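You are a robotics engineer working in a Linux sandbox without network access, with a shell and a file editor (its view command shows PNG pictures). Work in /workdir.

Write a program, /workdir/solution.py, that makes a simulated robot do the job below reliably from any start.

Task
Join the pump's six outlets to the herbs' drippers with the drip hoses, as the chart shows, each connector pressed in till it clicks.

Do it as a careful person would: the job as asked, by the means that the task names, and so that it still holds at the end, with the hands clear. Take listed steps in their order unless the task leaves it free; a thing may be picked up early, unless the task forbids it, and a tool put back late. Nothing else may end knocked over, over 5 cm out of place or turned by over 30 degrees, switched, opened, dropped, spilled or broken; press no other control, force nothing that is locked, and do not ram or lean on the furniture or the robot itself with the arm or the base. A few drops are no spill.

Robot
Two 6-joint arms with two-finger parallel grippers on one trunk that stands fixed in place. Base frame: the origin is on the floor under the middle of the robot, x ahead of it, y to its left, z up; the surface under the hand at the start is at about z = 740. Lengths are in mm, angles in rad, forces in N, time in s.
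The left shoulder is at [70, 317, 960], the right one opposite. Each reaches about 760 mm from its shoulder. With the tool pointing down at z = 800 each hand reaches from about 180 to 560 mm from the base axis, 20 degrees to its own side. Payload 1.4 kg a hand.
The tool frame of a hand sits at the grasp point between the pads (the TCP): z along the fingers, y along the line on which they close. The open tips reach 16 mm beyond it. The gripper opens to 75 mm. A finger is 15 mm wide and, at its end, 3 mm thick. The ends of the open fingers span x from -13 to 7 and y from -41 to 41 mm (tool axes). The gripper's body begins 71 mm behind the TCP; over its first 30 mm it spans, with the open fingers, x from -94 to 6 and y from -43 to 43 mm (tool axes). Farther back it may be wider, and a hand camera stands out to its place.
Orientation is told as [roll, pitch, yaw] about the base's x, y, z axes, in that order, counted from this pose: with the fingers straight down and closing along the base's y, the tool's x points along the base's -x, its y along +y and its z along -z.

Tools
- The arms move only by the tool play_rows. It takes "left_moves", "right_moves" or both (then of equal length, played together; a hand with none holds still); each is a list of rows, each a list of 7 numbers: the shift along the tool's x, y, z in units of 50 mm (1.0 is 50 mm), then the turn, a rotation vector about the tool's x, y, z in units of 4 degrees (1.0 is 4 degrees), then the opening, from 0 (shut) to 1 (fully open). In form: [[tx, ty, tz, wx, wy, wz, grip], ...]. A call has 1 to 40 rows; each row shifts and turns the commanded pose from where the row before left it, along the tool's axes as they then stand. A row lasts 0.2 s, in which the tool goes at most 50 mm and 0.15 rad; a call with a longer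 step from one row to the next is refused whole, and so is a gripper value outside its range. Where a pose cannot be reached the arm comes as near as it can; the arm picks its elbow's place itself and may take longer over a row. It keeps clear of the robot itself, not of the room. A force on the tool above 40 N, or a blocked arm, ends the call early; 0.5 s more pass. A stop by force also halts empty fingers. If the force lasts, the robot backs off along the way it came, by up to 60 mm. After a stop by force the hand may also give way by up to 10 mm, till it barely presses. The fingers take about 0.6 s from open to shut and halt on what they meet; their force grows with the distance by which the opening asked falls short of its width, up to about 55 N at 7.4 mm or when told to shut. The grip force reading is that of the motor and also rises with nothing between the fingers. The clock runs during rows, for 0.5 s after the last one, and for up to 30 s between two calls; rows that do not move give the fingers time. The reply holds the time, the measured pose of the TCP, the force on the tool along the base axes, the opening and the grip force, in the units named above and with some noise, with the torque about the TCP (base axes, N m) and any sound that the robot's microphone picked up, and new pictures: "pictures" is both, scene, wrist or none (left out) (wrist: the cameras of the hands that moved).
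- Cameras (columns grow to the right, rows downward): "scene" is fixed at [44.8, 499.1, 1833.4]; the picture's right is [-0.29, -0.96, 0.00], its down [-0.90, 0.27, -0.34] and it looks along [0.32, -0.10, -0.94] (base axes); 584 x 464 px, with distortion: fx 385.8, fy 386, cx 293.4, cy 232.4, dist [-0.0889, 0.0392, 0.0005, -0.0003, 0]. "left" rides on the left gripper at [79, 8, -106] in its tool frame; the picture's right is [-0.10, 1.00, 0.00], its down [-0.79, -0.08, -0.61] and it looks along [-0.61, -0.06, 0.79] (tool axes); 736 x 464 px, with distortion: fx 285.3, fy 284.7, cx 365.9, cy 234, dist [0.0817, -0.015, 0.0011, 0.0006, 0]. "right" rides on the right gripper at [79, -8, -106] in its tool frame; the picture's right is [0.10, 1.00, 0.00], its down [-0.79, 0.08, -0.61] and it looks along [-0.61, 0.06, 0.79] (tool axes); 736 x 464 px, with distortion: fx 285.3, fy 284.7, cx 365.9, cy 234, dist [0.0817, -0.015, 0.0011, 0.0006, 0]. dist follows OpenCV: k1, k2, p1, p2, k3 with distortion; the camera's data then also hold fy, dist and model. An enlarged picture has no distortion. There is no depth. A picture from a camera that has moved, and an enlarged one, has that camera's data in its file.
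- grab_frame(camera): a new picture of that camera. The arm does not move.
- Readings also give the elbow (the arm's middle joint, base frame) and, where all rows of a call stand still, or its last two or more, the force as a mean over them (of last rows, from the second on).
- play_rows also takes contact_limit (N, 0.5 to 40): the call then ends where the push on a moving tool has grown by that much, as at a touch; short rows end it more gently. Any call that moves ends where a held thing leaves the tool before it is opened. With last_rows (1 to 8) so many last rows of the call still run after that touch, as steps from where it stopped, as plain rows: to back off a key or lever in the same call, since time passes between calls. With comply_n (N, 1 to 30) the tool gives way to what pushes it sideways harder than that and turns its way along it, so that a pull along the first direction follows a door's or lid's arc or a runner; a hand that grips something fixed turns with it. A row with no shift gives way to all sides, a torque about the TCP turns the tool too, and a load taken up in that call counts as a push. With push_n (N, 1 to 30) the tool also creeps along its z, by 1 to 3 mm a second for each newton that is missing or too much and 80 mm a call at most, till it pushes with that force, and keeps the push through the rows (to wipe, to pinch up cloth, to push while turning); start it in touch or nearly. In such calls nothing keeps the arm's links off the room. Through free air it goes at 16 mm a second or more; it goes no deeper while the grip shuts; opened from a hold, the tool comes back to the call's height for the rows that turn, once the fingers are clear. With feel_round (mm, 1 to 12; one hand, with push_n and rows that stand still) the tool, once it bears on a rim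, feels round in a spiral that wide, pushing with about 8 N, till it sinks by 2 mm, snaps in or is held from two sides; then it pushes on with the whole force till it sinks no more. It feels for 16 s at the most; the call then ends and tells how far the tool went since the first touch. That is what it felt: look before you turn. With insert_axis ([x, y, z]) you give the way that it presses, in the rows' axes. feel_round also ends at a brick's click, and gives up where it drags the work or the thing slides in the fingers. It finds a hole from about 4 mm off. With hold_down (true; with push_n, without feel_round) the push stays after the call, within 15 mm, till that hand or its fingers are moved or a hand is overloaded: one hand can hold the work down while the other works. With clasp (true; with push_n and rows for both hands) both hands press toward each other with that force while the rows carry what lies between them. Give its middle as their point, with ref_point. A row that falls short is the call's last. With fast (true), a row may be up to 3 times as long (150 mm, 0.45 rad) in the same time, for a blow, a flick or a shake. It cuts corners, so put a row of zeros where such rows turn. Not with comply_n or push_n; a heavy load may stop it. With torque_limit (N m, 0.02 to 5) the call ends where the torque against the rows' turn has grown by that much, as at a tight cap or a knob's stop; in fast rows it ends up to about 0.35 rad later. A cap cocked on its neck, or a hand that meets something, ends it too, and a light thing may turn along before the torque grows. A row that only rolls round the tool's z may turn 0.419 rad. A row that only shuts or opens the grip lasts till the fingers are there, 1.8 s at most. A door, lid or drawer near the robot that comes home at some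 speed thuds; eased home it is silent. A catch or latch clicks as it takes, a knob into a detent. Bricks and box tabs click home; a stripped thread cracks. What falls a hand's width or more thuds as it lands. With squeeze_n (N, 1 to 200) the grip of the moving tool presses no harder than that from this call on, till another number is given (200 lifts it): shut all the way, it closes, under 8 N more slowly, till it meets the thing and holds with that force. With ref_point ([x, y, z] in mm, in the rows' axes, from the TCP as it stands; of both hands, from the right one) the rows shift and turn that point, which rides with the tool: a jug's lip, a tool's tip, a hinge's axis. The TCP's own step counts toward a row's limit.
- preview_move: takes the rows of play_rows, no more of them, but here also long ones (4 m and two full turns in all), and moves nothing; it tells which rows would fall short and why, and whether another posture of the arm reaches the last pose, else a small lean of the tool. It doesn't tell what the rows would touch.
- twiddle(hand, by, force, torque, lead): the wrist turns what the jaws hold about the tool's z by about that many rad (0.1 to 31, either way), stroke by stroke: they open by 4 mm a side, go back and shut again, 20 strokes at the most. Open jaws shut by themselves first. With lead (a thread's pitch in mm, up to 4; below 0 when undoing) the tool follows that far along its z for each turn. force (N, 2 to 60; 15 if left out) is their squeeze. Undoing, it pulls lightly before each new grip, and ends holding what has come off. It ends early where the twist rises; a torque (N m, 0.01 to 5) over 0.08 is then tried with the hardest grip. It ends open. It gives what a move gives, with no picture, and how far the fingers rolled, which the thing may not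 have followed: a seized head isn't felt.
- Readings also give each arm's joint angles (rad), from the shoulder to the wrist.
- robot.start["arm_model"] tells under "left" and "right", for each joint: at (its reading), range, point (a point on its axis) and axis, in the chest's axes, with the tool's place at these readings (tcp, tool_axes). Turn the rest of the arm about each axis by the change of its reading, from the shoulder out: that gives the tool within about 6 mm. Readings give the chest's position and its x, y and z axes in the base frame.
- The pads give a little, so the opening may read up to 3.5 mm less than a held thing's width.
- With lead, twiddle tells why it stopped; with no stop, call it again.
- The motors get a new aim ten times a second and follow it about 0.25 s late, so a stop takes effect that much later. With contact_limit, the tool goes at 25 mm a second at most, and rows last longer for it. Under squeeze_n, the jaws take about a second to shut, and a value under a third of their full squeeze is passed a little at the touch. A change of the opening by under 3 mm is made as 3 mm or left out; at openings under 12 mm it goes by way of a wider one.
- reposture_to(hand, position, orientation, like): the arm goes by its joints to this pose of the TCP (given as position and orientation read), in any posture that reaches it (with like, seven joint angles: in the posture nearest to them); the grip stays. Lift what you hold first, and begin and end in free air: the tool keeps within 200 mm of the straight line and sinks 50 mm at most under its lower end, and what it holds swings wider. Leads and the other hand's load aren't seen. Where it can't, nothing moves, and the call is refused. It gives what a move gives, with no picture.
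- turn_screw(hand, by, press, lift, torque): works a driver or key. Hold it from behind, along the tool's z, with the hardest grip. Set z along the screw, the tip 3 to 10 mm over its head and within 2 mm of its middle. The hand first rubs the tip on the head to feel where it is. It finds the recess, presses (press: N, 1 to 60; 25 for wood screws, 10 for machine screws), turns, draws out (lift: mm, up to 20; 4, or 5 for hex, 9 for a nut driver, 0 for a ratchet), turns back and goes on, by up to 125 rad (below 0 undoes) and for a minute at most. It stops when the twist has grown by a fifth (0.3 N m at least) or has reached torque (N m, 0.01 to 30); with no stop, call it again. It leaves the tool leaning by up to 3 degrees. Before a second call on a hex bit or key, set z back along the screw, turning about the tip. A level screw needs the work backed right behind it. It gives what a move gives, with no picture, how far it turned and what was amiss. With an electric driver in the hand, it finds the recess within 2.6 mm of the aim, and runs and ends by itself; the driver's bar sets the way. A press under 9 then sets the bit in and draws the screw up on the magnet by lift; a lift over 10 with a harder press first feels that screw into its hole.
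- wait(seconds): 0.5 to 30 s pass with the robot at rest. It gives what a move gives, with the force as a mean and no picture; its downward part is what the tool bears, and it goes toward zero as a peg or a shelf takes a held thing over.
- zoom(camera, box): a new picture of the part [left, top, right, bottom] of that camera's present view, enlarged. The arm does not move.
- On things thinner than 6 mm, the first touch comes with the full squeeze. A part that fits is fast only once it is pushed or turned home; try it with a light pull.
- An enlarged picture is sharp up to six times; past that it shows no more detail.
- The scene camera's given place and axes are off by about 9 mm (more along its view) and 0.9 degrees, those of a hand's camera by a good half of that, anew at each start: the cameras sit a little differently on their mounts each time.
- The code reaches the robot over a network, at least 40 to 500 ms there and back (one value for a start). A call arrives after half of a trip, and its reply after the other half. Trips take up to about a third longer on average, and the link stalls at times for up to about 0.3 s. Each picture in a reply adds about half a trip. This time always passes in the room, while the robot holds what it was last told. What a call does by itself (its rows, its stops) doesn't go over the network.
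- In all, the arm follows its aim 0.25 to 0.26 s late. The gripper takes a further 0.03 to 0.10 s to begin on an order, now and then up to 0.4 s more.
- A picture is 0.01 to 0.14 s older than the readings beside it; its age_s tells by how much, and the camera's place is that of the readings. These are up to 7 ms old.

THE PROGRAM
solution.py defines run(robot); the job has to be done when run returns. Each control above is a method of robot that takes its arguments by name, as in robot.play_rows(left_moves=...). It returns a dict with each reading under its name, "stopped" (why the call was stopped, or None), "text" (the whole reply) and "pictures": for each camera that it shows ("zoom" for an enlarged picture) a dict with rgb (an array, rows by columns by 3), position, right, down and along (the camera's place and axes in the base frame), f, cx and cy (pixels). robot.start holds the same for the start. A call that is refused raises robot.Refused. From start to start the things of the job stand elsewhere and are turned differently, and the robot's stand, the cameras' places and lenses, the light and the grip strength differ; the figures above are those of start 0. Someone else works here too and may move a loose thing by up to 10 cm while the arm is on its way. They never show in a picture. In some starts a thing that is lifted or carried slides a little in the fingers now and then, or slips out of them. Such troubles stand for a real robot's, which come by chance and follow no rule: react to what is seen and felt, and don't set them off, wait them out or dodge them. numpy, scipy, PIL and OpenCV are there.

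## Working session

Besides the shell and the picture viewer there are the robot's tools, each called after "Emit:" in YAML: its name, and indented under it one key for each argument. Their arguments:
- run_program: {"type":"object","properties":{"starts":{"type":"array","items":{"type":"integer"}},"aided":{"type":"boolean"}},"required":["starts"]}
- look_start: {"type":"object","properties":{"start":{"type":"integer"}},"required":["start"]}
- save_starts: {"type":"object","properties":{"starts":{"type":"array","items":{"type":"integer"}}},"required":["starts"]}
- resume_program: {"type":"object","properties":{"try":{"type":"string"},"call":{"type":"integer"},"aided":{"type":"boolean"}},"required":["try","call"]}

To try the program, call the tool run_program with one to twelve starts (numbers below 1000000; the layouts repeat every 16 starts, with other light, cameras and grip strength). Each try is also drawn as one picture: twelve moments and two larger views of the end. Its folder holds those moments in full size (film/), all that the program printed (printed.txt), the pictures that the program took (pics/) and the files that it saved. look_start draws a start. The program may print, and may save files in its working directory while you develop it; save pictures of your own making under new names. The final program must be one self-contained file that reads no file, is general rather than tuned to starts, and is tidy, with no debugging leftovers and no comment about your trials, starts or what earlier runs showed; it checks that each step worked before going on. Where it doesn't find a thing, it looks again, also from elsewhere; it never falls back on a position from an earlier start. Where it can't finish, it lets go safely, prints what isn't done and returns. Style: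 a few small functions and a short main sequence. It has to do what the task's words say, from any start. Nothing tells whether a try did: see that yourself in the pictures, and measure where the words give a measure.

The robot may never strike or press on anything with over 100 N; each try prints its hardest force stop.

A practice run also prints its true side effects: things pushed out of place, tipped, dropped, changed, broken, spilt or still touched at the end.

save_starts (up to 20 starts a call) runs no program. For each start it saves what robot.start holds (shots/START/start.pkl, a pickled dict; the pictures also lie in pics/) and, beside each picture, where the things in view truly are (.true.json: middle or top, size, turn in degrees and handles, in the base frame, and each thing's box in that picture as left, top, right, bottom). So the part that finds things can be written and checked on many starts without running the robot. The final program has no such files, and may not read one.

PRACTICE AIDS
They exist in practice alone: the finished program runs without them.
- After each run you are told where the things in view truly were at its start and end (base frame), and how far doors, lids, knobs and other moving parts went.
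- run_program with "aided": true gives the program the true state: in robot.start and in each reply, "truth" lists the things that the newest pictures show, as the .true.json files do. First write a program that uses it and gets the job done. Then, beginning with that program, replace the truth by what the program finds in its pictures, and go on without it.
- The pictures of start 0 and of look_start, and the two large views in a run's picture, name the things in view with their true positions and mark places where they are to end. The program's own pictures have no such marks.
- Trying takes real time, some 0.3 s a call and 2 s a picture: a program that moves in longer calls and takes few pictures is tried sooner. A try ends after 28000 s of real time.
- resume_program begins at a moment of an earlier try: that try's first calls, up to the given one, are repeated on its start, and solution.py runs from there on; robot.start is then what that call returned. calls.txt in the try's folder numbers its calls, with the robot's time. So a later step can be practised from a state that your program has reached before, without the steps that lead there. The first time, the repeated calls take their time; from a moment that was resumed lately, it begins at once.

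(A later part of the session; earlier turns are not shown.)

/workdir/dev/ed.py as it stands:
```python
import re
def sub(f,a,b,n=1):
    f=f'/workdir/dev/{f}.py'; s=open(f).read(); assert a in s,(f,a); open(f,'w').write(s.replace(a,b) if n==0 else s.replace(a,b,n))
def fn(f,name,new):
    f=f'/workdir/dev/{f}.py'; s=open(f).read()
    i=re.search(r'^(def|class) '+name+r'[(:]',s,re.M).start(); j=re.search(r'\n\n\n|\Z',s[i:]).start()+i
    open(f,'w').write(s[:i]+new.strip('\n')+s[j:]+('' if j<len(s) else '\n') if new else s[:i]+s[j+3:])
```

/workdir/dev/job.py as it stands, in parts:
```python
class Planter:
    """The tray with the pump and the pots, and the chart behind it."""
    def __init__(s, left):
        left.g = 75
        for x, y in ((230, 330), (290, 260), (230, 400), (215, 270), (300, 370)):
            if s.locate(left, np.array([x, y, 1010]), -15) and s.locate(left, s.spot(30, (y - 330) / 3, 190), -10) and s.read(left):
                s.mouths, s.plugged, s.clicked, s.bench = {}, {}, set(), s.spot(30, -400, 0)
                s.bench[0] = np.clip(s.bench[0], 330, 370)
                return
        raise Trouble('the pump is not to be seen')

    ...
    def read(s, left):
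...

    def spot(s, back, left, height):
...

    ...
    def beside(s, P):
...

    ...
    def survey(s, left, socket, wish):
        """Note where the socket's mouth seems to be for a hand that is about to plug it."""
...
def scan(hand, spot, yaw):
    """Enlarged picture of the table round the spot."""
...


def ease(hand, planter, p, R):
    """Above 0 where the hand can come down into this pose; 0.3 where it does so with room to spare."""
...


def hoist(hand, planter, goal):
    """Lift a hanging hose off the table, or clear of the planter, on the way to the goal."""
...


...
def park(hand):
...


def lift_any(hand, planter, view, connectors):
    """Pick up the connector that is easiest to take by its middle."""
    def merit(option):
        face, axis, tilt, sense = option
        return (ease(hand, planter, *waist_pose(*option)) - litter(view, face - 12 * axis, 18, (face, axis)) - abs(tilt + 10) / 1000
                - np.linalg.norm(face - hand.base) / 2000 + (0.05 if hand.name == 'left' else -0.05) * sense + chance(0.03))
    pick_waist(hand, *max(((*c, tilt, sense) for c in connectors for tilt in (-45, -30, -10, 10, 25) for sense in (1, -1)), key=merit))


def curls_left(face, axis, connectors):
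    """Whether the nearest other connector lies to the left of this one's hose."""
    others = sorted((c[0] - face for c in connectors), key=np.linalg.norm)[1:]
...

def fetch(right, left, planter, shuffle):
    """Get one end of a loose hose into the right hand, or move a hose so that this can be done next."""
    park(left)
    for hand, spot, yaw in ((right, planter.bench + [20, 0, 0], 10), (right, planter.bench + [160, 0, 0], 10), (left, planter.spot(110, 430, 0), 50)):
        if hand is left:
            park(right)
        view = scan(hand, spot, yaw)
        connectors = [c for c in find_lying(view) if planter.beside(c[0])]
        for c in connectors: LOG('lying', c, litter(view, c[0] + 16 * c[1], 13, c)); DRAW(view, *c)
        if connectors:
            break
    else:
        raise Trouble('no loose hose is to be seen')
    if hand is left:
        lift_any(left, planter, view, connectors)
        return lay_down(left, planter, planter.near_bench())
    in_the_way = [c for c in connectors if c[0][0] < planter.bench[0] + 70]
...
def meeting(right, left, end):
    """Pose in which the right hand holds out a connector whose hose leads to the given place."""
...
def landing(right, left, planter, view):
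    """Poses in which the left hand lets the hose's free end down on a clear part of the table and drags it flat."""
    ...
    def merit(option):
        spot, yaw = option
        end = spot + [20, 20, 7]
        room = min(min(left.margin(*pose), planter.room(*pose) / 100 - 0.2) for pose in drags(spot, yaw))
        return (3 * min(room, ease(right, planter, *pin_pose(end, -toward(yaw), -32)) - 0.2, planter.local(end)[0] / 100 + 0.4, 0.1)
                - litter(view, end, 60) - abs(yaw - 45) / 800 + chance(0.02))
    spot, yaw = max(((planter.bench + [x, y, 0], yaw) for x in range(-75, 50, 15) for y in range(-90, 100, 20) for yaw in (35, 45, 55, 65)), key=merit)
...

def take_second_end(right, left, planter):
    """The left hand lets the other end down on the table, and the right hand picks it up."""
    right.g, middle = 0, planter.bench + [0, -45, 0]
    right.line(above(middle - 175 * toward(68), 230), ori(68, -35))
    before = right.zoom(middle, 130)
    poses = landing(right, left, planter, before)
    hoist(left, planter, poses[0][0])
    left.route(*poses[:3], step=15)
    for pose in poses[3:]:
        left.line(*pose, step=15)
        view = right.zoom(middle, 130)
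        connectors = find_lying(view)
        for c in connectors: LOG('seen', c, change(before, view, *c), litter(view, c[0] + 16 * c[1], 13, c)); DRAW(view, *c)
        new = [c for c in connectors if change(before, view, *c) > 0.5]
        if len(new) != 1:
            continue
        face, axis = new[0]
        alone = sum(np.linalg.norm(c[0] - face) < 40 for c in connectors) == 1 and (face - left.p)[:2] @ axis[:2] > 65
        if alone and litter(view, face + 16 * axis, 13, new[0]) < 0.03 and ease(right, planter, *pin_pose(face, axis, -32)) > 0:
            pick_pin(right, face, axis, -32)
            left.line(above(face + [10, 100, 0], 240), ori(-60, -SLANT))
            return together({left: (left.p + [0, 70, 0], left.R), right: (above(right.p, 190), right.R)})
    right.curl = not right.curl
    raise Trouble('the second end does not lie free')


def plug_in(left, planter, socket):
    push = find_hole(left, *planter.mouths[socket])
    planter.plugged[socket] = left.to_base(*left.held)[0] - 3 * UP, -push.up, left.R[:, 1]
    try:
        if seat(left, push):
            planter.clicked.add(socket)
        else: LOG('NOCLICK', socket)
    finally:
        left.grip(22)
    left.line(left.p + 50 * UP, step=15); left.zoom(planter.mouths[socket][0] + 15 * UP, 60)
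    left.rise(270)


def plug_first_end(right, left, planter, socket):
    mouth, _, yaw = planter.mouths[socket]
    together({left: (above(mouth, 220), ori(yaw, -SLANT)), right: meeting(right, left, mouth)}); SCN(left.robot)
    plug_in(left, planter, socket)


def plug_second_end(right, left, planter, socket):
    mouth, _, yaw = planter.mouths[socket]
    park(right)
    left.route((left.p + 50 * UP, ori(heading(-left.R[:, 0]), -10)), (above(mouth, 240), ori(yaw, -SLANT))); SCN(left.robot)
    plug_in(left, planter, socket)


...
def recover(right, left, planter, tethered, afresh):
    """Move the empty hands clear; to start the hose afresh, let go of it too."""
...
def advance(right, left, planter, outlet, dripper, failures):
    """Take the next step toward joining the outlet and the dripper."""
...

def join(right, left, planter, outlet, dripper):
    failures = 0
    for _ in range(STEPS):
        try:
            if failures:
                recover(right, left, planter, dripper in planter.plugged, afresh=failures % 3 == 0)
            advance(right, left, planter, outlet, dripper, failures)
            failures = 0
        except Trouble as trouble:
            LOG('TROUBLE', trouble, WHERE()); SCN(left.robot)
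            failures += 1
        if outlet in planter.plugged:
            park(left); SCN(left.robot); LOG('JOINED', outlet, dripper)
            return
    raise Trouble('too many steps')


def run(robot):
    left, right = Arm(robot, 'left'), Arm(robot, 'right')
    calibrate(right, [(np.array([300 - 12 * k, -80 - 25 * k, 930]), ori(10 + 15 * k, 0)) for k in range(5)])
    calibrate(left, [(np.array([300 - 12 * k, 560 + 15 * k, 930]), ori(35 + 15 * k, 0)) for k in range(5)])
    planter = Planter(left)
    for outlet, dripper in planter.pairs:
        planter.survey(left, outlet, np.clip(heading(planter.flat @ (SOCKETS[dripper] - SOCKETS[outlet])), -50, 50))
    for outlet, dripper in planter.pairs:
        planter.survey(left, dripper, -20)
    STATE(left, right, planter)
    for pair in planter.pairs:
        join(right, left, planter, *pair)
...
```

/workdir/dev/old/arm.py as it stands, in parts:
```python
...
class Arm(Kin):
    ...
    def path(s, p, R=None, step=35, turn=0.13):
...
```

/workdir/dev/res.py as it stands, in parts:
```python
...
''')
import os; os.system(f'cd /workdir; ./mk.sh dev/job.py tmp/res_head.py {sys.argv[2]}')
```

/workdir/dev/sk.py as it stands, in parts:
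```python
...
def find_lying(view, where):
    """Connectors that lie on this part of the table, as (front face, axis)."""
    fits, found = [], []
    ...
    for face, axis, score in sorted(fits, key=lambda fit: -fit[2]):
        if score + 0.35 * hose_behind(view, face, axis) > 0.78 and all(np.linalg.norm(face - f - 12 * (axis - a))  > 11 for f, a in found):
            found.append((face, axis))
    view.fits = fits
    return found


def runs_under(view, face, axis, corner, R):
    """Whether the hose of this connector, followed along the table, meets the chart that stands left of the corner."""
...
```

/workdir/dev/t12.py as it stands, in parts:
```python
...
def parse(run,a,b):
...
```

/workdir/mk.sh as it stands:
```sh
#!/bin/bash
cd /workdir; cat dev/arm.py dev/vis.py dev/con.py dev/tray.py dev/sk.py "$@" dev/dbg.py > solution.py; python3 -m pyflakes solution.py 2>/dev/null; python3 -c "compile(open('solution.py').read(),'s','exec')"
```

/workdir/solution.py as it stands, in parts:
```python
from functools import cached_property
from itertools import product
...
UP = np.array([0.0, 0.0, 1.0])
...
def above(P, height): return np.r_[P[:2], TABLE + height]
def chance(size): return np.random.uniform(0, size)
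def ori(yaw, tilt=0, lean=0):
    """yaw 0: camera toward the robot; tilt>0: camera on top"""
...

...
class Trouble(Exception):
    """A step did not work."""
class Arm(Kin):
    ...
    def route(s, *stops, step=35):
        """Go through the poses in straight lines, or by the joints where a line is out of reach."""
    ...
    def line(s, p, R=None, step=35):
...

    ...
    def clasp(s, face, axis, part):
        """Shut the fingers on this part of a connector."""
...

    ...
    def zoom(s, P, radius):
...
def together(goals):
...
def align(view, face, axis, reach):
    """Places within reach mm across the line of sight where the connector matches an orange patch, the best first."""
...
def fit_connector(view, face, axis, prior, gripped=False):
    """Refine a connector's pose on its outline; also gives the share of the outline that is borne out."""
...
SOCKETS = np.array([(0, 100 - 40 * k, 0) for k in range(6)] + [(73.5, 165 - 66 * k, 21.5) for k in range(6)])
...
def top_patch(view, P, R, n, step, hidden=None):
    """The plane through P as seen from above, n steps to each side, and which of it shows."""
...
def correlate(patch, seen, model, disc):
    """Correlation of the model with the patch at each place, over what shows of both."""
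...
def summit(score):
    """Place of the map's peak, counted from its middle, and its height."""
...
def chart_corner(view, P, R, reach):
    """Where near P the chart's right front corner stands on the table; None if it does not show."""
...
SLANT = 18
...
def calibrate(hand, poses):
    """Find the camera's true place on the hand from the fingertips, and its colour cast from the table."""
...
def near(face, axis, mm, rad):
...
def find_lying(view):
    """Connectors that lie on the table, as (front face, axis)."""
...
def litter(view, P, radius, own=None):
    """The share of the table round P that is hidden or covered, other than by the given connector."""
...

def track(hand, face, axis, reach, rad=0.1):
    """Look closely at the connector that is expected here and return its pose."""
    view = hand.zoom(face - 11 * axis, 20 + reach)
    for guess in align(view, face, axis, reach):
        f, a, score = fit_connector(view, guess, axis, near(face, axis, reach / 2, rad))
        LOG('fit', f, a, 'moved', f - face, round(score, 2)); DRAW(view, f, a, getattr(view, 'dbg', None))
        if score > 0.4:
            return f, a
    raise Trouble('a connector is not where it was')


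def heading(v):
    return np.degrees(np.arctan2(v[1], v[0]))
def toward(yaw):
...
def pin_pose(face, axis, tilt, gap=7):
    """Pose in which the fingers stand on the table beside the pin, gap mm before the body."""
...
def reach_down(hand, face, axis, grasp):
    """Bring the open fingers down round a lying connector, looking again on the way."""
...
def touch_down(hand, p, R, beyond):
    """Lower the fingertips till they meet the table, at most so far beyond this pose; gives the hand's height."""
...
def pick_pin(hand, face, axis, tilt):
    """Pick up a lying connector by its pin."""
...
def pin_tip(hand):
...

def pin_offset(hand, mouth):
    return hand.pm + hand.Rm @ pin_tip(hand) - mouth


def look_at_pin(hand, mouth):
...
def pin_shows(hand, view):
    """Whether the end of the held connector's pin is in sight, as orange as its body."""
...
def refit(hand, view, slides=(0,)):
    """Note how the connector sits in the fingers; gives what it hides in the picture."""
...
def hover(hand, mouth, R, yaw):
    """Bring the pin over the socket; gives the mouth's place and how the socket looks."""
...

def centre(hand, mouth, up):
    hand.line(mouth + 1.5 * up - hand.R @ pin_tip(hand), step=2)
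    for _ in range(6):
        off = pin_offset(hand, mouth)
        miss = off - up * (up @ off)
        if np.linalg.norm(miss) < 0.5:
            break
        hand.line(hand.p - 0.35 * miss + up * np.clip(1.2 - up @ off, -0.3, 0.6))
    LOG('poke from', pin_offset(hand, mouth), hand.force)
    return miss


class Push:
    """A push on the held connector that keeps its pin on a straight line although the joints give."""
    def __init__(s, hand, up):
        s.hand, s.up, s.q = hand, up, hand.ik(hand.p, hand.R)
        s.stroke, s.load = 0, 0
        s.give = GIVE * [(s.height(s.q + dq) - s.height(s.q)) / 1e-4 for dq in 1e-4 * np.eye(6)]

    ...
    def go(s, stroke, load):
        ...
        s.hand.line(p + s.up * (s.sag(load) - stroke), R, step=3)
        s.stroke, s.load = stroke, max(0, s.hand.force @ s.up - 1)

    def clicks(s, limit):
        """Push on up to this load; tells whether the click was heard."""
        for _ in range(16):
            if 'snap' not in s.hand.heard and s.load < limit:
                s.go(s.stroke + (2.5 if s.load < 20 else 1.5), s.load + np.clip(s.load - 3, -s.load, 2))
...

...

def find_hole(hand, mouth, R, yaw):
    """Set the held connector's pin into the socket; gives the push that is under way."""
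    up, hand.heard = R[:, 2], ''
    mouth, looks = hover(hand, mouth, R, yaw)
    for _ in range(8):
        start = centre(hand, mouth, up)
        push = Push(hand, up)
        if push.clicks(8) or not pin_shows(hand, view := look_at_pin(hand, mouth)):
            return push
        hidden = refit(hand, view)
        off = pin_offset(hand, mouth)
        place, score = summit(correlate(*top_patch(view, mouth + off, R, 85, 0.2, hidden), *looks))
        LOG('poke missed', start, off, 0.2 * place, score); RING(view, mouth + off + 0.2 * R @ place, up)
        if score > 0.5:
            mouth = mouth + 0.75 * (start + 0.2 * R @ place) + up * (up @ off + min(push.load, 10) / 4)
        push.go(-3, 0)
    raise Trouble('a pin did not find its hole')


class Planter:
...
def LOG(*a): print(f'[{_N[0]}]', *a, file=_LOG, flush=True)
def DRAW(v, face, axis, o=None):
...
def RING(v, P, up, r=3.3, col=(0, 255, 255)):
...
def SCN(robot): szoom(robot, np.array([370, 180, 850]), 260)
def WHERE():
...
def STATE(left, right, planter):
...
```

```bash
cd /workdir && python3 - <<'E'
import sys; sys.path.insert(0,'dev')
from ed import *
sub('sk',"    view.fits = fits\n","")
sub('sk',"(axis - a))  > 11","(axis - a)) > 11")
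fn('sk','change','''
def is_bare(view, face, axis):
    """Whether the table shows in this connector's place."""
    return litter(view, face - 12 * axis + 4 * UP, 6) < 0.65
''')
fn('sk','track','''
def track(hand, face, axis, reach, rad=0.1):
    """Look closely at the connector that is expected here and return its pose."""
    for reach in (reach, reach + 18):
        view = hand.zoom(face - 11 * axis, 20 + reach)
        for guess in align(view, face, axis, reach):
            f, a, score = fit_connector(view, guess, axis, near(face, axis, reach / 2, rad))
            LOG('fit', f, a, 'moved', f - face, round(score, 2)); DRAW(view, f, a, getattr(view, 'dbg', None))
            if score > 0.4:
                return f, a
    raise Trouble('a connector is not where it was')
''')
fn('sk','waist_pose','''
def waist_pose(face, axis, tilt, sense, back):
    """Pose in which the fingers stand beside a lying connector, so far behind its face."""
    R = ori(heading(sense * axis), tilt)
    return face - back * axis - 5 * UP - R @ [1.5, 0, 14], R
''')
fn('sk','pick_waist','''
def pick_waist(hand, opening, face, axis, *grasp):
    """Pick up a lying connector from above."""
    hand.g = 28
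    face, axis = reach_down(hand, face, axis, lambda f, a: waist_pose(f, a, *grasp))
    hand.g = opening
    touch_down(hand, *waist_pose(face, axis, *grasp), 0)
    hand.clasp(face, axis, 'waist')
    hand.line(hand.p + 40 * UP, step=15)
''')
fn('sk','centre','''
def centre(hand, mouth, up):
    """Let the pin down to just over the mouth, steering it by the readings."""
    for _ in range(9):
        off = pin_place(hand) - mouth
        miss, low = off - up * (up @ off), up @ off < 2
        if low and np.linalg.norm(miss) < 0.6:
            break
        hand.line(hand.p - (0.35 if low else 0.7) * miss + up * np.clip(1.3 - up @ off, -0.3 if low else -2, 0.6))
    LOG('poke from', pin_place(hand) - mouth, hand.force)
''')
fn('sk','pin_offset','''
def pin_place(hand):
    return hand.pm + hand.Rm @ pin_tip(hand)
''')
sub('sk',"s.stroke, s.load = 0, 0\n","s.stroke, s.load, s.touch = 0, 0, pin_place(hand)\n")
sub('sk',"""        s.stroke, s.load = stroke, max(""","""        if s.load < 1.5:
            s.touch = pin_place(s.hand)
        s.stroke, s.load = stroke, max(""")
sub('sk',"if 'snap' not in s.hand.heard and s.load < limit:","if s.load < (13 if 'snap' in s.hand.heard else limit):")
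fn('sk','find_hole','''
def find_hole(hand, mouth, R, yaw):
    """Set the held connector's pin into the socket; gives the push that is under way."""
    up, hand.heard = R[:, 2], ''
    mouth, looks = hover(hand, mouth, R, yaw)
    for _ in range(8):
        centre(hand, mouth, up)
        push = Push(hand, up)
        if push.clicks(8) or not pin_shows(hand, view := look_at_pin(hand, mouth)):
            return push
        hidden = refit(hand, view)
        place, score = summit(correlate(*top_patch(view, pin_place(hand), R, 85, 0.2, hidden), *looks))
        LOG('poke missed', push.touch - mouth, pin_place(hand) - mouth, 0.2 * place, score); RING(view, pin_place(hand) + 0.2 * R @ place, up)
        if score > 0.5:
            aside = 0.85 * ((push.touch - mouth) @ R + 0.2 * place)
            mouth = mouth + R @ [*aside[:2], up @ (pin_place(hand) - mouth) + min(push.load, 10) / 4]
        push.go(-5.5, 0)
    raise Trouble('a pin did not find its hole')
''')
fn('job','lift_any','''
def lift_any(hand, planter, view, connectors):
    """Pick up the connector that is easiest to take by its body or by its collar."""
    def merit(option):
        opening, face, axis, tilt, sense, back = option
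        spots = (face - back * axis + side * (opening / 2 + 1) * np.cross(axis, UP) for side in (1, -1))
        return (ease(hand, planter, *waist_pose(*option[1:])) - sum(litter(view, P, opening / 4, (face, axis)) for P in spots) / 2 - back / 250
                - abs(tilt + 10) / 1000 - np.linalg.norm(face - hand.base) / 2000 + (0.05 if hand.name == 'left' else -0.05) * sense + chance(0.03))
    options = ((opening, *c, tilt, sense, back) for c in connectors for tilt in (-45, -30, -10, 10, 25) for opening, sense, back in ((28, 1, 12), (28, -1, 12), (16, -1, 38)))
    pick_waist(hand, *max(options, key=merit))
''')
sub('job',"""def fetch(""",'''def find_caught(right, planter):
    """Where the ends of a hose lie that is caught in the chart and would drag it along."""
    view = scan(right, planter.bench + [20, 0, 0], 10)
    corner = chart_corner(view, planter.spot(180, -210, 0), planter.flat, 90)
    connectors = [] if corner is None else find_lying(view, planter.beside)
    for face, axis in connectors:
        if runs_under(view, face, axis, corner, planter.flat):
            return sorted((c[0] for c in connectors), key=lambda other: np.linalg.norm(other - face))[:2]
    return []


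def fetch(''')
sub('job',"""        view = scan(hand, spot, yaw)
        connectors = [c for c in find_lying(view) if planter.beside(c[0])]
""","""        view = scan(hand, spot, yaw + shuffle * (chance(40) - 20))
        connectors = [c for c in find_lying(view, planter.beside) if all(np.linalg.norm(c[0] - end) > 28 for end in planter.caught)]
""")
sub('job',"end = spot + [20, 20, 7]","end = spot + [25, 30, 7]")
sub('job',"- litter(view, end, 60)","- 4 * litter(view, end, 65)")
fn('job','take_second_end','''
def free_end(before, view, planter, others):
    """The connector that has come to lie on the table between two pictures; None unless it is beyond doubt and its pin is clear."""
    new = [c for c in find_lying(view, planter.beside) if is_bare(before, *c)]
    for c in new: LOG('seen', c, litter(view, c[0] + 16 * c[1], 13, c), [is_bare(view, *c) for c in others]); DRAW(view, *c)
    if len(new) == 1 and not any(is_bare(view, *c) or np.linalg.norm(c[0] - new[0][0]) < 40 for c in others):
        face, axis = new[0]
        if litter(view, face + 16 * axis, 13, new[0]) < 0.03:
            return face, axis
    return None


def take_second_end(right, left, planter):
    """The left hand lets the other end down on the table, and the right hand picks it up."""
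    right.g, middle = 0, planter.bench + [0, -45, 0]
    right.line(above(middle - 175 * toward(68), 230), ori(68, -35))
    hoist(left, planter, middle)
    left.line(above(planter.bench + [0, 60, 0], 330))
    before = right.zoom(middle, 130)
    others, poses = find_lying(before, planter.beside), landing(right, left, planter, before)
    left.route(*poses[:3], step=15)
    for pose, distance in zip(poses[3:], (65, 65, 35)):
        left.line(*pose, step=15)
        end = free_end(before, right.zoom(middle, 130), planter, others)
        if end and (end[0] - left.p)[:2] @ end[1][:2] > distance and ease(right, planter, *pin_pose(*end, -32)) > 0:
            pick_pin(right, *end, -32)
            left.line(above(end[0] + [10, 100, 0], 240), ori(-60, -SLANT))
            return together({left: (left.p + [0, 70, 0], left.R), right: (above(right.p, 190), right.R)})
    right.curl = not right.curl
    raise Trouble('the second end does not lie free')
''')
fn('job','join','''
def join(right, left, planter, outlet, dripper):
    """Join the outlet and the dripper with a hose, trying again where a step fails."""
    failures = 0
    for _ in range(32):
        try:
            if failures:
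                recover(right, left, planter, dripper in planter.plugged, afresh=failures % 3 == 0)
            if outlet in planter.plugged:
                SCN(left.robot); LOG('JOINED', outlet, dripper)
                return
            advance(right, left, planter, outlet, dripper, failures)
            failures = 0
        except Trouble as trouble:
            LOG('TROUBLE', trouble, WHERE()); SCN(left.robot)
            failures += 1
            if failures > 9:
                raise
    raise Trouble('a hose takes too many steps')
''')
s=open('dev/job.py').read(); s=s[:s.index('def run(')]+'''def look_round(right, left):
    """Calibrate the hand cameras, read the chart and find all sockets."""
    calibrate(right, [(np.array([300 - 12 * k, -80 - 25 * k, 930]), ori(10 + 15 * k, 0)) for k in (0, 1, 2, 3, -1, 0.5, 1.5)])
    calibrate(left, [(np.array([300 - 12 * k, 560 + 15 * k, 930]), ori(35 + 15 * k, 0)) for k in (0, 1, 2, 3, -1, 0.5, 1.5)])
    planter = Planter(left)
    for outlet, dripper in planter.pairs:
        planter.survey(left, outlet, np.clip(heading(planter.flat @ (SOCKETS[dripper] - SOCKETS[outlet])), -50, 50))
    for _, dripper in planter.pairs:
        planter.survey(left, dripper, -20)
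    park(left)
    planter.caught = find_caught(right, planter)
    STATE(left, right, planter); LOG('CAUGHT', planter.caught)
    return planter


def finish(right, left, planter):
    """Let go of what the hands still hold and move them clear."""
    for _ in range(3):
        with suppress(Trouble):
            if left.held or right.held:
                recover(right, left, planter, tethered=len(planter.plugged) % 2, afresh=True)
            park(right)
            return park(left)


def report(planter):
    if planter.caught:
        print('One hose is caught in the chart and was left there.')
    for outlet, dripper in sorted(planter.pairs):
        if outlet not in planter.plugged:
            print(f'Outlet {outlet + 1} is not joined to its dripper.')
        elif not {outlet, dripper} <= planter.clicked:
            print(f'Outlet {outlet + 1} is joined, but one of its two clicks was not heard.')


def run(robot):
    right, left, planter = Arm(robot, 'right'), Arm(robot, 'left'), None
    try:
        planter = look_round(right, left)
        for outlet, dripper in planter.pairs:
            join(right, left, planter, outlet, dripper)
    except Trouble as trouble:
        print(f'The job is not finished: {trouble}.')
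    finish(right, left, planter)
    if planter:
        report(planter)
'''
open('dev/job.py','w').write(s)
sub('arm',"from functools","from contextlib import suppress\nfrom functools")
sub('job',"s.mouths, s.plugged, s.clicked, s.bench = {}, {}, set(), s.spot(30, -400, 0)","s.mouths, s.plugged, s.clicked, s.caught, s.bench = {}, {}, set(), [], s.spot(30, -400, 0)")
sub('job',"left.line(left.p + 50 * UP, step=15); left.zoom(planter.mouths[socket][0] + 15 * UP, 60)","left.line(left.p + 50 * UP, step=15)")
sub('job',"right: meeting(right, left, mouth)}); SCN(left.robot)","right: meeting(right, left, mouth)})")
sub('job',"ori(yaw, -SLANT))); SCN(left.robot)","ori(yaw, -SLANT)))")
E
./mk.sh dev/job.py; python3 -m pyflakes solution.py 2>&1 | head; python3 -c "import ast;ast.parse(open('solution.py').read())"; grep -n "pin_offset\|change(" solution.py
```

```text
python3.13: No module named pyflakes
```

Emit:
run_program:
  starts: [16,20,22,23,24,25,26,27,29,30,31,18]
  aided: true

```text
start 16: the program ran to its end; ended at 1480 s after 731 calls; force stops 0; side effects: none; picture: runs/039_start16/film.png
truly, at the start (base frame, mm): drip hose middle [376.0, -34.0, 743.0]; hose connector middle [292.0, -78.0, 747.0], turned 93.0 degrees; hose connector middle [281.0, -40.0, 747.0], turned -72.0 degrees; drip hose middle [314.0, 666.0, 742.0]; hose connector middle [318.0, 762.0, 747.0], turned -16.0 degrees; hose connector middle [357.0, 752.0, 747.0], turned 168.0 degrees; drip hose middle [398.0, 678.0, 742.0]; hose connector middle [401.0, 773.0, 747.0], turned -17.0 degrees; hose connector middle [440.0, 763.0, 747.0], turned 168.0 degrees; drip hose middle [505.0, 661.0, 742.0]; hose connector middle [486.0, 754.0, 747.0], turned -3.0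 degrees; hose connector middle [526.0, 754.0, 747.0], turned -178.0 degrees; drip hose middle [444.0, -8.0, 743.0]; hose connector middle [356.0, 28.0, 747.0], turned 48.0 degrees; hose connector middle [379.0, 62.0, 747.0], turned -81.0 degrees; drip hose middle [515.0, -126.0, 742.0]
truly, at the end (base frame, mm): drip hose middle [514.0, -99.0, 750.0]; hose connector middle [430.0, -67.0, 750.0], turned 10.0 degrees; hose connector middle [459.0, -164.0, 750.0], turned 41.0 degrees; drip hose middle [314.0, 666.0, 742.0]; hose connector middle [318.0, 762.0, 747.0], turned -16.0 degrees; hose connector middle [357.0, 752.0, 747.0], turned 168.0 degrees; drip hose middle [398.0, 678.0, 742.0]; hose connector middle [401.0, 773.0, 747.0], turned -17.0 degrees; hose connector middle [440.0, 763.0, 747.0], turned 168.0 degrees; drip hose middle [505.0, 661.0, 742.0]; hose connector middle [486.0, 754.0, 747.0], turned -3.0 degrees; hose connector middle [526.0, 754.0, 747.0], turned -178.0 degrees; drip hose middle [397.0, 431.0, 840.0]; hose connector middle [319.0, 392.0, 808.0], turned 143.0 degrees; hose connector middle [397.0, 493.0, 834.0], turned -12.0 degrees; drip hose middle [437.0, -120.0, 754.0]
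The job is not finished: a hose takes too many steps.
Outlet 1 is not joined to its dripper.
Outlet 3 is not joined to its dripper.
Outlet 4 is not joined to its dripper.
Outlet 5 is not joined to its dripper.
Outlet 6 is not joined to its dripper.

start 20: the program ran to its end; ended at 941 s after 578 calls; force stops 0; side effects: none; picture: runs/039_start20/film.png
truly, at the start (base frame, mm): drip hose middle [349.0, -40.0, 743.0]; hose connector middle [253.0, -49.0, 747.0], turned 80.0 degrees; hose connector middle [260.0, -9.0, 747.0], turned 53.0 degrees; drip hose middle [341.0, 655.0, 742.0]; hose connector middle [336.0, 751.0, 747.0], turned -12.0 degrees; hose connector middle [376.0, 744.0, 747.0], turned 173.0 degrees; drip hose middle [430.0, 663.0, 742.0]; hose connector middle [410.0, 756.0, 747.0], turned -2.0 degrees; hose connector middle [450.0, 756.0, 747.0], turned -178.0 degrees; drip hose middle [498.0, 663.0, 742.0]; hose connector middle [478.0, 756.0, 747.0], turned -2.0 degrees; hose connector middle [518.0, 756.0, 747.0], turned -178.0 degrees; drip hose middle [522.0, 37.0, 742.0]; hose connector middle [427.0, 25.0, 747.0], turned 84.0 degrees; hose connector middle [430.0, 65.0, 747.0], turned -93.0 degrees; drip hose middle [435.0, -43.0, 743.0]
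truly, at the end (base frame, mm): drip hose middle [531.0, 8.0, 762.0]; hose connector middle [484.0, -59.0, 748.0], turned 9.0 degrees; hose connector middle [486.0, -20.0, 747.0], turned 13.0 degrees; drip hose middle [341.0, 655.0, 742.0]; hose connector middle [336.0, 751.0, 747.0], turned -12.0 degrees; hose connector middle [376.0, 744.0, 747.0], turned 173.0 degrees; drip hose middle [430.0, 663.0, 742.0]; hose connector middle [410.0, 756.0, 747.0], turned -2.0 degrees; hose connector middle [450.0, 756.0, 747.0], turned -178.0 degrees; drip hose middle [498.0, 663.0, 742.0]; hose connector middle [478.0, 756.0, 747.0], turned -2.0 degrees; hose connector middle [518.0, 756.0, 747.0], turned -178.0 degrees; drip hose middle [525.0, 53.0, 743.0]; hose connector middle [434.0, 50.0, 747.0], turned 72.0 degrees; hose connector middle [431.0, 68.0, 747.0], turned -46.0 degrees; drip hose middle [413.0, -27.0, 747.0]
The job is not finished: a hose takes too many steps.
Outlet 1 is not joined to its dripper.
Outlet 2 is not joined to its dripper.
Outlet 3 is not joined to its dripper.
Outlet 4 is not joined to its dripper.
Outlet 5 is not joined to its dripper.
Outlet 6 is not joined to its dripper.

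start 22: the program ran to its end; ended at 1158 s after 599 calls; force stops 0; side effects: none; picture: runs/039_start22/film.png
truly, at the start (base frame, mm): drip hose middle [323.0, -15.0, 742.0]; hose connector middle [240.0, -62.0, 747.0], turned 106.0 degrees; hose connector middle [228.0, -24.0, 747.0], turned -70.0 degrees; drip hose middle [303.0, 720.0, 742.0]; hose connector middle [277.0, 812.0, 747.0], turned 1.0 degrees; hose connector middle [318.0, 814.0, 747.0], turned -174.0 degrees; drip hose middle [381.0, 723.0, 743.0]; hose connector middle [357.0, 816.0, 747.0], turned -1.0 degrees; hose connector middle [398.0, 817.0, 747.0], turned -168.0 degrees; drip hose middle [435.0, 726.0, 743.0]; hose connector middle [441.0, 821.0, 747.0], turned 163.0 degrees; hose connector middle [480.0, 810.0, 747.0], turned 168.0 degrees; drip hose middle [460.0, 132.0, 742.0]; hose connector middle [379.0, 82.0, 747.0], turned 107.0 degrees; hose connector middle [365.0, 120.0, 747.0], turned -68.0 degrees; drip hose middle [412.0, -69.0, 742.0]
truly, at the end (base frame, mm): drip hose middle [321.0, -11.0, 742.0]; hose connector middle [238.0, -63.0, 747.0], turned -68.0 degrees; hose connector middle [228.0, -24.0, 747.0], turned -53.0 degrees; drip hose middle [303.0, 720.0, 742.0]; hose connector middle [277.0, 812.0, 747.0], turned 1.0 degrees; hose connector middle [318.0, 814.0, 747.0], turned -174.0 degrees; drip hose middle [381.0, 723.0, 743.0]; hose connector middle [357.0, 816.0, 747.0], turned -1.0 degrees; hose connector middle [398.0, 817.0, 747.0], turned -168.0 degrees; drip hose middle [435.0, 726.0, 743.0]; hose connector middle [441.0, 821.0, 747.0], turned 163.0 degrees; hose connector middle [480.0, 810.0, 747.0], turned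 168.0 degrees; drip hose middle [281.0, -91.0, 757.0]; hose connector middle [344.0, -41.0, 753.0], turned -88.0 degrees; hose connector middle [312.0, -156.0, 751.0], turned 112.0 degrees; drip hose middle [440.0, -25.0, 761.0]
The job is not finished: a hose takes too many steps.
Outlet 1 is not joined to its dripper.
Outlet 2 is not joined to its dripper.
Outlet 3 is not joined to its dripper.
Outlet 4 is not joined to its dripper.
Outlet 5 is not joined to its dripper.
Outlet 6 is not joined to its dripper.

start 23: the program ran to its end; ended at 34 s after 32 calls; force stops 0; side effects: none; picture: runs/039_start23/film.png
truly, at the start (base frame, mm): drip hose middle [402.0, -15.0, 742.0]; hose connector middle [308.0, -35.0, 747.0], turned 88.0 degrees; hose connector middle [308.0, 5.0, 747.0], turned -88.0 degrees; drip hose middle [254.0, 717.0, 742.0]; hose connector middle [270.0, 811.0, 747.0], turned -24.0 degrees; hose connector middle [307.0, 797.0, 747.0], turned 161.0 degrees; drip hose middle [365.0, 719.0, 742.0]; hose connector middle [352.0, 813.0, 747.0], turned -6.0 degrees; hose connector middle [392.0, 811.0, 747.0], turned 178.0 degrees; drip hose middle [446.0, 713.0, 742.0]; hose connector middle [430.0, 807.0, 747.0], turned -5.0 degrees; hose connector middle [471.0, 805.0, 747.0], turned -180.0 degrees; drip hose middle [322.0, 48.0, 742.0]; hose connector middle [230.0, 21.0, 747.0], turned 93.0 degrees; hose connector middle [227.0, 61.0, 747.0], turned -83.0 degrees; drip hose middle [466.0, -83.0, 742.0]
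truly, at the end (base frame, mm): drip hose middle [402.0, -15.0, 742.0]; hose connector middle [308.0, -35.0, 747.0], turned 88.0 degrees; hose connector middle [308.0, 5.0, 747.0], turned -88.0 degrees; drip hose middle [254.0, 717.0, 742.0]; hose connector middle [270.0, 811.0, 747.0], turned -24.0 degrees; hose connector middle [307.0, 797.0, 747.0], turned 161.0 degrees; drip hose middle [365.0, 719.0, 742.0]; hose connector middle [352.0, 813.0, 747.0], turned -6.0 degrees; hose connector middle [392.0, 811.0, 747.0], turned 178.0 degrees; drip hose middle [446.0, 713.0, 742.0]; hose connector middle [430.0, 807.0, 747.0], turned -5.0 degrees; hose connector middle [471.0, 805.0, 747.0], turned -180.0 degrees; drip hose middle [322.0, 48.0, 742.0]; hose connector middle [230.0, 21.0, 747.0], turned 93.0 degrees; hose connector middle [227.0, 61.0, 747.0], turned -83.0 degrees; drip hose middle [466.0, -83.0, 742.0]
The job is not finished: the pump is not to be seen.

start 24: the program ran to its end; ended at 1401 s after 969 calls; force stops 3, the hardest at 44 N; side effects: none; picture: runs/039_start24/film.png
truly, at the start (base frame, mm): drip hose middle [355.0, -112.0, 742.0]; hose connector middle [263.0, -88.0, 747.0], turned 62.0 degrees; hose connector middle [281.0, -52.0, 747.0], turned -115.0 degrees; drip hose middle [295.0, 661.0, 742.0]; hose connector middle [315.0, 755.0, 747.0], turned -27.0 degrees; hose connector middle [352.0, 738.0, 747.0], turned 158.0 degrees; drip hose middle [419.0, 673.0, 742.0]; hose connector middle [403.0, 768.0, 747.0], turned -5.0 degrees; hose connector middle [443.0, 766.0, 747.0], turned -180.0 degrees; drip hose middle [510.0, 678.0, 742.0]; hose connector middle [482.0, 770.0, 747.0], turned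 2.0 degrees; hose connector middle [522.0, 773.0, 747.0], turned -173.0 degrees; drip hose middle [500.0, 23.0, 742.0]; hose connector middle [414.0, -19.0, 747.0], turned 101.0 degrees; hose connector middle [405.0, 20.0, 747.0], turned -74.0 degrees; drip hose middle [431.0, -120.0, 744.0]
truly, at the end (base frame, mm): drip hose middle [390.0, 425.0, 847.0]; hose connector middle [319.0, 455.0, 807.0], turned -79.0 degrees; drip hose middle [295.0, 661.0, 742.0]; hose connector middle [315.0, 755.0, 747.0], turned -27.0 degrees; hose connector middle [352.0, 738.0, 747.0], turned 158.0 degrees; drip hose middle [419.0, 673.0, 742.0]; hose connector middle [403.0, 768.0, 747.0], turned -5.0 degrees; hose connector middle [443.0, 766.0, 747.0], turned -180.0 degrees; drip hose middle [510.0, 678.0, 742.0]; hose connector middle [482.0, 770.0, 747.0], turned 2.0 degrees; hose connector middle [522.0, 773.0, 747.0], turned -173.0 degrees; drip hose middle [395.0, 451.0, 836.0]; hose connector middle [316.0, 415.0, 807.0], turned 154.0 degrees; hose connector middle [397.0, 513.0, 834.0], turned -15.0 degrees; drip hose middle [321.0, -56.0, 751.0]; hose connector middle [358.0, -82.0, 747.0], turned -88.0 degrees
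The job is not finished: a hose takes too many steps.
Outlet 3 is not joined to its dripper.
Outlet 4 is not joined to its dripper.
Outlet 5 is not joined to its dripper.
Outlet 6 is not joined to its dripper.

start 25: the program ran to its end; ended at 1532 s after 1093 calls; force stops 0; side effects: none; picture: runs/039_start25/film.png
truly, at the start (base frame, mm): drip hose middle [402.0, -16.0, 742.0]; hose connector middle [308.0, -35.0, 747.0], turned 87.0 degrees; hose connector middle [308.0, 5.0, 747.0], turned -88.0 degrees; drip hose middle [289.0, 717.0, 742.0]; hose connector middle [265.0, 809.0, 747.0], turned 0.0 degrees; hose connector middle [305.0, 811.0, 747.0], turned -175.0 degrees; drip hose middle [351.0, 725.0, 742.0]; hose connector middle [340.0, 820.0, 747.0], turned -8.0 degrees; hose connector middle [380.0, 816.0, 747.0], turned 177.0 degrees; drip hose middle [448.0, 715.0, 742.0]; hose connector middle [430.0, 809.0, 747.0], turned -3.0 degrees; hose connector middle [470.0, 808.0, 747.0], turned -179.0 degrees; drip hose middle [456.0, 39.0, 742.0]; hose connector middle [363.0, 61.0, 747.0], turned 63.0 degrees; hose connector middle [380.0, 97.0, 747.0], turned -113.0 degrees; drip hose middle [319.0, -90.0, 742.0]
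truly, at the end (base frame, mm): drip hose middle [299.0, 479.0, 880.0]; hose connector middle [320.0, 497.0, 833.0], turned -14.0 degrees; hose connector middle [248.0, 492.0, 807.0], turned -76.0 degrees; drip hose middle [307.0, 374.0, 887.0]; hose connector middle [330.0, 365.0, 833.0], turned -19.0 degrees; hose connector middle [255.0, 413.0, 807.0], turned -110.0 degrees; drip hose middle [343.0, 284.0, 836.0]; hose connector middle [264.0, 293.0, 807.0], turned 109.0 degrees; hose connector middle [335.0, 299.0, 833.0], turned -16.0 degrees; drip hose middle [299.0, 303.0, 891.0]; hose connector middle [257.0, 373.0, 807.0], turned 10.0 degrees; hose connector middle [340.0, 234.0, 833.0], turned -24.0 degrees; drip hose middle [325.0, 491.0, 861.0]; hose connector middle [315.0, 563.0, 833.0], turned -20.0 degrees; hose connector middle [252.0, 453.0, 807.0], turned -9.0 degrees; drip hose middle [336.0, 364.0, 859.0]

start 26: the program ran to its end; ended at 2245 s after 1428 calls; force stops 0; side effects: none; picture: runs/039_start26/film.png
truly, at the start (base frame, mm): drip hose middle [367.0, -82.0, 745.0]; hose connector middle [276.0, -115.0, 747.0], turned 93.0 degrees; hose connector middle [273.0, -75.0, 747.0], turned 95.0 degrees; drip hose middle [356.0, 638.0, 742.0]; hose connector middle [320.0, 727.0, 747.0], turned 8.0 degrees; hose connector middle [360.0, 734.0, 747.0], turned -167.0 degrees; drip hose middle [430.0, 661.0, 742.0]; hose connector middle [405.0, 753.0, 747.0], turned 1.0 degrees; hose connector middle [445.0, 755.0, 747.0], turned -174.0 degrees; drip hose middle [507.0, 677.0, 742.0]; hose connector middle [487.0, 771.0, 747.0], turned -2.0 degrees; hose connector middle [527.0, 771.0, 747.0], turned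 -177.0 degrees; drip hose middle [410.0, -57.0, 743.0]; hose connector middle [322.0, -18.0, 747.0], turned 50.0 degrees; hose connector middle [346.0, 14.0, 747.0], turned -125.0 degrees; drip hose middle [469.0, -134.0, 743.0]
truly, at the end (base frame, mm): drip hose middle [384.0, 250.0, 830.0]; hose connector middle [314.0, 230.0, 808.0], turned 177.0 degrees; hose connector middle [387.0, 322.0, 833.0], turned -34.0 degrees; drip hose middle [364.0, 264.0, 875.0]; hose connector middle [387.0, 256.0, 833.0], turned -24.0 degrees; hose connector middle [316.0, 311.0, 807.0], turned -112.0 degrees; drip hose middle [390.0, 160.0, 844.0]; hose connector middle [314.0, 190.0, 807.0], turned 75.0 degrees; hose connector middle [385.0, 190.0, 833.0], turned -25.0 degrees; drip hose middle [332.0, 175.0, 876.0]; hose connector middle [315.0, 270.0, 809.0], turned 31.0 degrees; hose connector middle [384.0, 125.0, 833.0], turned -25.0 degrees; drip hose middle [396.0, 385.0, 852.0]; hose connector middle [389.0, 454.0, 833.0], turned -29.0 degrees; hose connector middle [316.0, 351.0, 807.0], turned -27.0 degrees; drip hose middle [390.0, 363.0, 846.0]
Outlet 4 is joined, but one of its two clicks was not heard.

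start 27: the program ran to its end; ended at 1012 s after 599 calls; force stops 0; side effects: none; picture: runs/039_start27/film.png
truly, at the start (base frame, mm): drip hose middle [529.0, -53.0, 743.0]; hose connector middle [472.0, -135.0, 747.0], turned 126.0 degrees; hose connector middle [435.0, -80.0, 751.0], turned -87.0 degrees; drip hose middle [290.0, 665.0, 742.0]; hose connector middle [312.0, 757.0, 747.0], turned -28.0 degrees; hose connector middle [348.0, 740.0, 747.0], turned 157.0 degrees; drip hose middle [414.0, 649.0, 742.0]; hose connector middle [400.0, 743.0, 747.0], turned -6.0 degrees; hose connector middle [440.0, 741.0, 747.0], turned 179.0 degrees; drip hose middle [499.0, 664.0, 742.0]; hose connector middle [473.0, 756.0, 747.0], turned 1.0 degrees; hose connector middle [513.0, 759.0, 747.0], turned -174.0 degrees; drip hose middle [492.0, 50.0, 742.0]; hose connector middle [407.0, 6.0, 747.0], turned 104.0 degrees; hose connector middle [396.0, 44.0, 747.0], turned -72.0 degrees; drip hose middle [403.0, -71.0, 743.0]
truly, at the end (base frame, mm): drip hose middle [583.0, 2.0, 744.0]; hose connector middle [516.0, -65.0, 747.0], turned 116.0 degrees; hose connector middle [501.0, -40.0, 748.0], turned 5.0 degrees; drip hose middle [290.0, 665.0, 742.0]; hose connector middle [312.0, 757.0, 747.0], turned -28.0 degrees; hose connector middle [348.0, 740.0, 747.0], turned 157.0 degrees; drip hose middle [414.0, 649.0, 742.0]; hose connector middle [400.0, 743.0, 747.0], turned -6.0 degrees; hose connector middle [440.0, 741.0, 747.0], turned 179.0 degrees; drip hose middle [499.0, 664.0, 742.0]; hose connector middle [473.0, 756.0, 747.0], turned 1.0 degrees; hose connector middle [513.0, 759.0, 747.0], turned -174.0 degrees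; drip hose middle [375.0, -95.0, 756.0]; hose connector middle [380.0, -95.0, 756.0], turned -33.0 degrees; hose connector middle [402.0, -75.0, 747.0], turned 55.0 degrees; drip hose middle [558.0, -101.0, 744.0]
The job is not finished: a hose takes too many steps.
Outlet 1 is not joined to its dripper.
Outlet 2 is not joined to its dripper.
Outlet 3 is not joined to its dripper.
Outlet 4 is not joined to its dripper.
Outlet 5 is not joined to its dripper.
Outlet 6 is not joined to its dripper.

start 29: the program ran to its end; ended at 1893 s after 1108 calls; force stops 0; side effects: none; picture: runs/039_start29/film.png
truly, at the start (base frame, mm): drip hose middle [513.0, -68.0, 743.0]; hose connector middle [420.0, -91.0, 747.0], turned 38.0 degrees; hose connector middle [420.0, -50.0, 747.0], turned -40.0 degrees; drip hose middle [340.0, 670.0, 742.0]; hose connector middle [323.0, 764.0, 747.0], turned -4.0 degrees; hose connector middle [363.0, 763.0, 747.0], turned -179.0 degrees; drip hose middle [427.0, 659.0, 742.0]; hose connector middle [405.0, 752.0, 747.0], turned -1.0 degrees; hose connector middle [445.0, 753.0, 747.0], turned -176.0 degrees; drip hose middle [499.0, 678.0, 742.0]; hose connector middle [476.0, 771.0, 747.0], turned 0.0 degrees; hose connector middle [516.0, 772.0, 747.0], turned -176.0 degrees; drip hose middle [440.0, -11.0, 744.0]; hose connector middle [348.0, 17.0, 747.0], turned -119.0 degrees; hose connector middle [368.0, 52.0, 747.0], turned -114.0 degrees; drip hose middle [381.0, -103.0, 742.0]
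truly, at the end (base frame, mm): drip hose middle [369.0, 418.0, 844.0]; hose connector middle [361.0, 441.0, 834.0], turned -16.0 degrees; hose connector middle [289.0, 439.0, 807.0], turned -51.0 degrees; drip hose middle [334.0, 300.0, 872.0]; hose connector middle [367.0, 309.0, 833.0], turned -29.0 degrees; hose connector middle [293.0, 359.0, 808.0], turned -87.0 degrees; drip hose middle [378.0, 217.0, 846.0]; hose connector middle [370.0, 244.0, 833.0], turned -16.0 degrees; hose connector middle [299.0, 239.0, 807.0], turned -50.0 degrees; drip hose middle [326.0, 240.0, 893.0]; hose connector middle [294.0, 317.0, 811.0], turned 5.0 degrees; hose connector middle [373.0, 178.0, 833.0], turned -20.0 degrees; drip hose middle [373.0, 301.0, 838.0]; hose connector middle [296.0, 278.0, 807.0], turned 151.0 degrees; hose connector middle [364.0, 375.0, 833.0], turned -36.0 degrees; drip hose middle [369.0, 440.0, 851.0]
Outlet 4 is joined, but one of its two clicks was not heard.

start 30: the program ran to its end; ended at 1664 s after 1146 calls; force stops 0; side effects: none; picture: runs/039_start30/film.png
truly, at the start (base frame, mm): drip hose middle [452.0, -63.0, 744.0]; hose connector middle [358.0, -85.0, 747.0], turned 75.0 degrees; hose connector middle [358.0, -45.0, 747.0], turned -43.0 degrees; drip hose middle [359.0, 640.0, 742.0]; hose connector middle [321.0, 728.0, 747.0], turned 9.0 degrees; hose connector middle [361.0, 737.0, 747.0], turned -166.0 degrees; drip hose middle [416.0, 677.0, 742.0]; hose connector middle [397.0, 772.0, 747.0], turned -4.0 degrees; hose connector middle [437.0, 770.0, 747.0], turned -177.0 degrees; drip hose middle [498.0, 663.0, 742.0]; hose connector middle [478.0, 756.0, 747.0], turned -2.0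 degrees; hose connector middle [518.0, 756.0, 747.0], turned -178.0 degrees; drip hose middle [394.0, -14.0, 743.0]; hose connector middle [301.0, 12.0, 747.0], turned 58.0 degrees; hose connector middle [321.0, 47.0, 747.0], turned -101.0 degrees; drip hose middle [452.0, -133.0, 742.0]
truly, at the end (base frame, mm): drip hose middle [388.0, 419.0, 845.0]; hose connector middle [313.0, 440.0, 807.0], turned 121.0 degrees; hose connector middle [385.0, 443.0, 833.0], turned -25.0 degrees; drip hose middle [359.0, 640.0, 743.0]; hose connector middle [321.0, 728.0, 747.0], turned -16.0 degrees; hose connector middle [361.0, 737.0, 747.0], turned -156.0 degrees; drip hose middle [381.0, 299.0, 848.0]; hose connector middle [317.0, 360.0, 807.0], turned 73.0 degrees; hose connector middle [391.0, 311.0, 833.0], turned -17.0 degrees; drip hose middle [395.0, 212.0, 850.0]; hose connector middle [322.0, 240.0, 807.0], turned 126.0 degrees; hose connector middle [394.0, 245.0, 833.0], turned -24.0 degrees; drip hose middle [392.0, 442.0, 848.0]; hose connector middle [382.0, 508.0, 833.0], turned -16.0 degrees; hose connector middle [315.0, 400.0, 807.0], turned -7.0 degrees; drip hose middle [394.0, 318.0, 837.0]
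The job is not finished: no loose hose is to be seen.
Outlet 4 is not joined to its dripper.
Outlet 5 is joined, but one of its two clicks was not heard.

start 31: the program ran to its end; ended at 2052 s after 1150 calls; force stops 0; side effects: none; picture: runs/039_start31/film.png
truly, at the start (base frame, mm): drip hose middle [383.0, -74.0, 742.0]; hose connector middle [289.0, -89.0, 747.0], turned 85.0 degrees; hose connector middle [291.0, -49.0, 747.0], turned -91.0 degrees; drip hose middle [354.0, 678.0, 742.0]; hose connector middle [326.0, 769.0, 747.0], turned 3.0 degrees; hose connector middle [367.0, 772.0, 747.0], turned -173.0 degrees; drip hose middle [434.0, 680.0, 742.0]; hose connector middle [406.0, 771.0, 747.0], turned 3.0 degrees; hose connector middle [446.0, 775.0, 747.0], turned -172.0 degrees; drip hose middle [505.0, 668.0, 742.0]; hose connector middle [487.0, 761.0, 747.0], turned -3.0 degrees; hose connector middle [527.0, 761.0, 747.0], turned -179.0 degrees; drip hose middle [456.0, -11.0, 742.0]; hose connector middle [364.0, 16.0, 747.0], turned 59.0 degrees; hose connector middle [384.0, 52.0, 747.0], turned -116.0 degrees; drip hose middle [503.0, -178.0, 742.0]
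truly, at the end (base frame, mm): drip hose middle [381.0, 418.0, 866.0]; hose connector middle [383.0, 491.0, 833.0], turned -14.0 degrees; hose connector middle [305.0, 390.0, 807.0], turned -29.0 degrees; drip hose middle [354.0, 678.0, 742.0]; hose connector middle [326.0, 769.0, 747.0], turned 3.0 degrees; hose connector middle [367.0, 772.0, 747.0], turned -173.0 degrees; drip hose middle [434.0, 680.0, 742.0]; hose connector middle [406.0, 771.0, 747.0], turned 3.0 degrees; hose connector middle [446.0, 775.0, 747.0], turned -172.0 degrees; drip hose middle [505.0, 668.0, 742.0]; hose connector middle [487.0, 761.0, 747.0], turned -3.0 degrees; hose connector middle [527.0, 761.0, 747.0], turned -179.0 degrees; drip hose middle [549.0, -13.0, 760.0]; hose connector middle [492.0, -63.0, 749.0], turned 87.0 degrees; hose connector middle [488.0, -42.0, 747.0], turned 61.0 degrees; drip hose middle [371.0, -87.0, 748.0]
The job is not finished: a hose takes too many steps.
Outlet 1 is not joined to its dripper.
Outlet 3 is not joined to its dripper.
Outlet 4 is not joined to its dripper.
Outlet 5 is not joined to its dripper.
Outlet 6 is not joined to its dripper.

start 18: the program ran to its end; ended at 1925 s after 1270 calls; force stops 0; side effects: none; picture: runs/039_start18/film.png
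truly, at the start (base frame, mm): drip hose middle [377.0, -65.0, 742.0]; hose connector middle [282.0, -78.0, 747.0], turned 83.0 degrees; hose connector middle [285.0, -38.0, 747.0], turned -92.0 degrees; drip hose middle [299.0, 645.0, 742.0]; hose connector middle [316.0, 739.0, 747.0], turned -25.0 degrees; hose connector middle [354.0, 724.0, 747.0], turned 160.0 degrees; drip hose middle [430.0, 663.0, 742.0]; hose connector middle [410.0, 756.0, 747.0], turned -2.0 degrees; hose connector middle [450.0, 756.0, 747.0], turned -178.0 degrees; drip hose middle [506.0, 684.0, 742.0]; hose connector middle [483.0, 777.0, 747.0], turned 0.0 degrees; hose connector middle [523.0, 778.0, 747.0], turned -176.0 degrees; drip hose middle [470.0, 62.0, 744.0]; hose connector middle [377.0, 46.0, 747.0], turned -70.0 degrees; hose connector middle [376.0, 85.0, 747.0], turned 94.0 degrees; drip hose middle [454.0, -164.0, 742.0]
truly, at the end (base frame, mm): drip hose middle [370.0, 395.0, 844.0]; hose connector middle [298.0, 424.0, 807.0], turned 112.0 degrees; hose connector middle [369.0, 423.0, 833.0], turned -30.0 degrees; drip hose middle [362.0, 278.0, 845.0]; hose connector middle [298.0, 344.0, 807.0], turned 58.0 degrees; hose connector middle [369.0, 291.0, 833.0], turned -30.0 degrees; drip hose middle [373.0, 298.0, 837.0]; hose connector middle [298.0, 264.0, 807.0], turned 147.0 degrees; hose connector middle [369.0, 357.0, 834.0], turned -26.0 degrees; drip hose middle [372.0, 193.0, 849.0]; hose connector middle [369.0, 225.0, 833.0], turned -22.0 degrees; hose connector middle [297.0, 224.0, 807.0], turned -56.0 degrees; drip hose middle [470.0, 62.0, 744.0]; hose connector middle [377.0, 46.0, 747.0], turned -82.0 degrees; hose connector middle [376.0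, 85.0, 747.0], turned 92.0 degrees; drip hose middle [375.0, 426.0, 838.0]
The job is not finished: no loose hose is to be seen.
One hose is caught in the chart and was left there.
Outlet 4 is not joined to its dripper.
```

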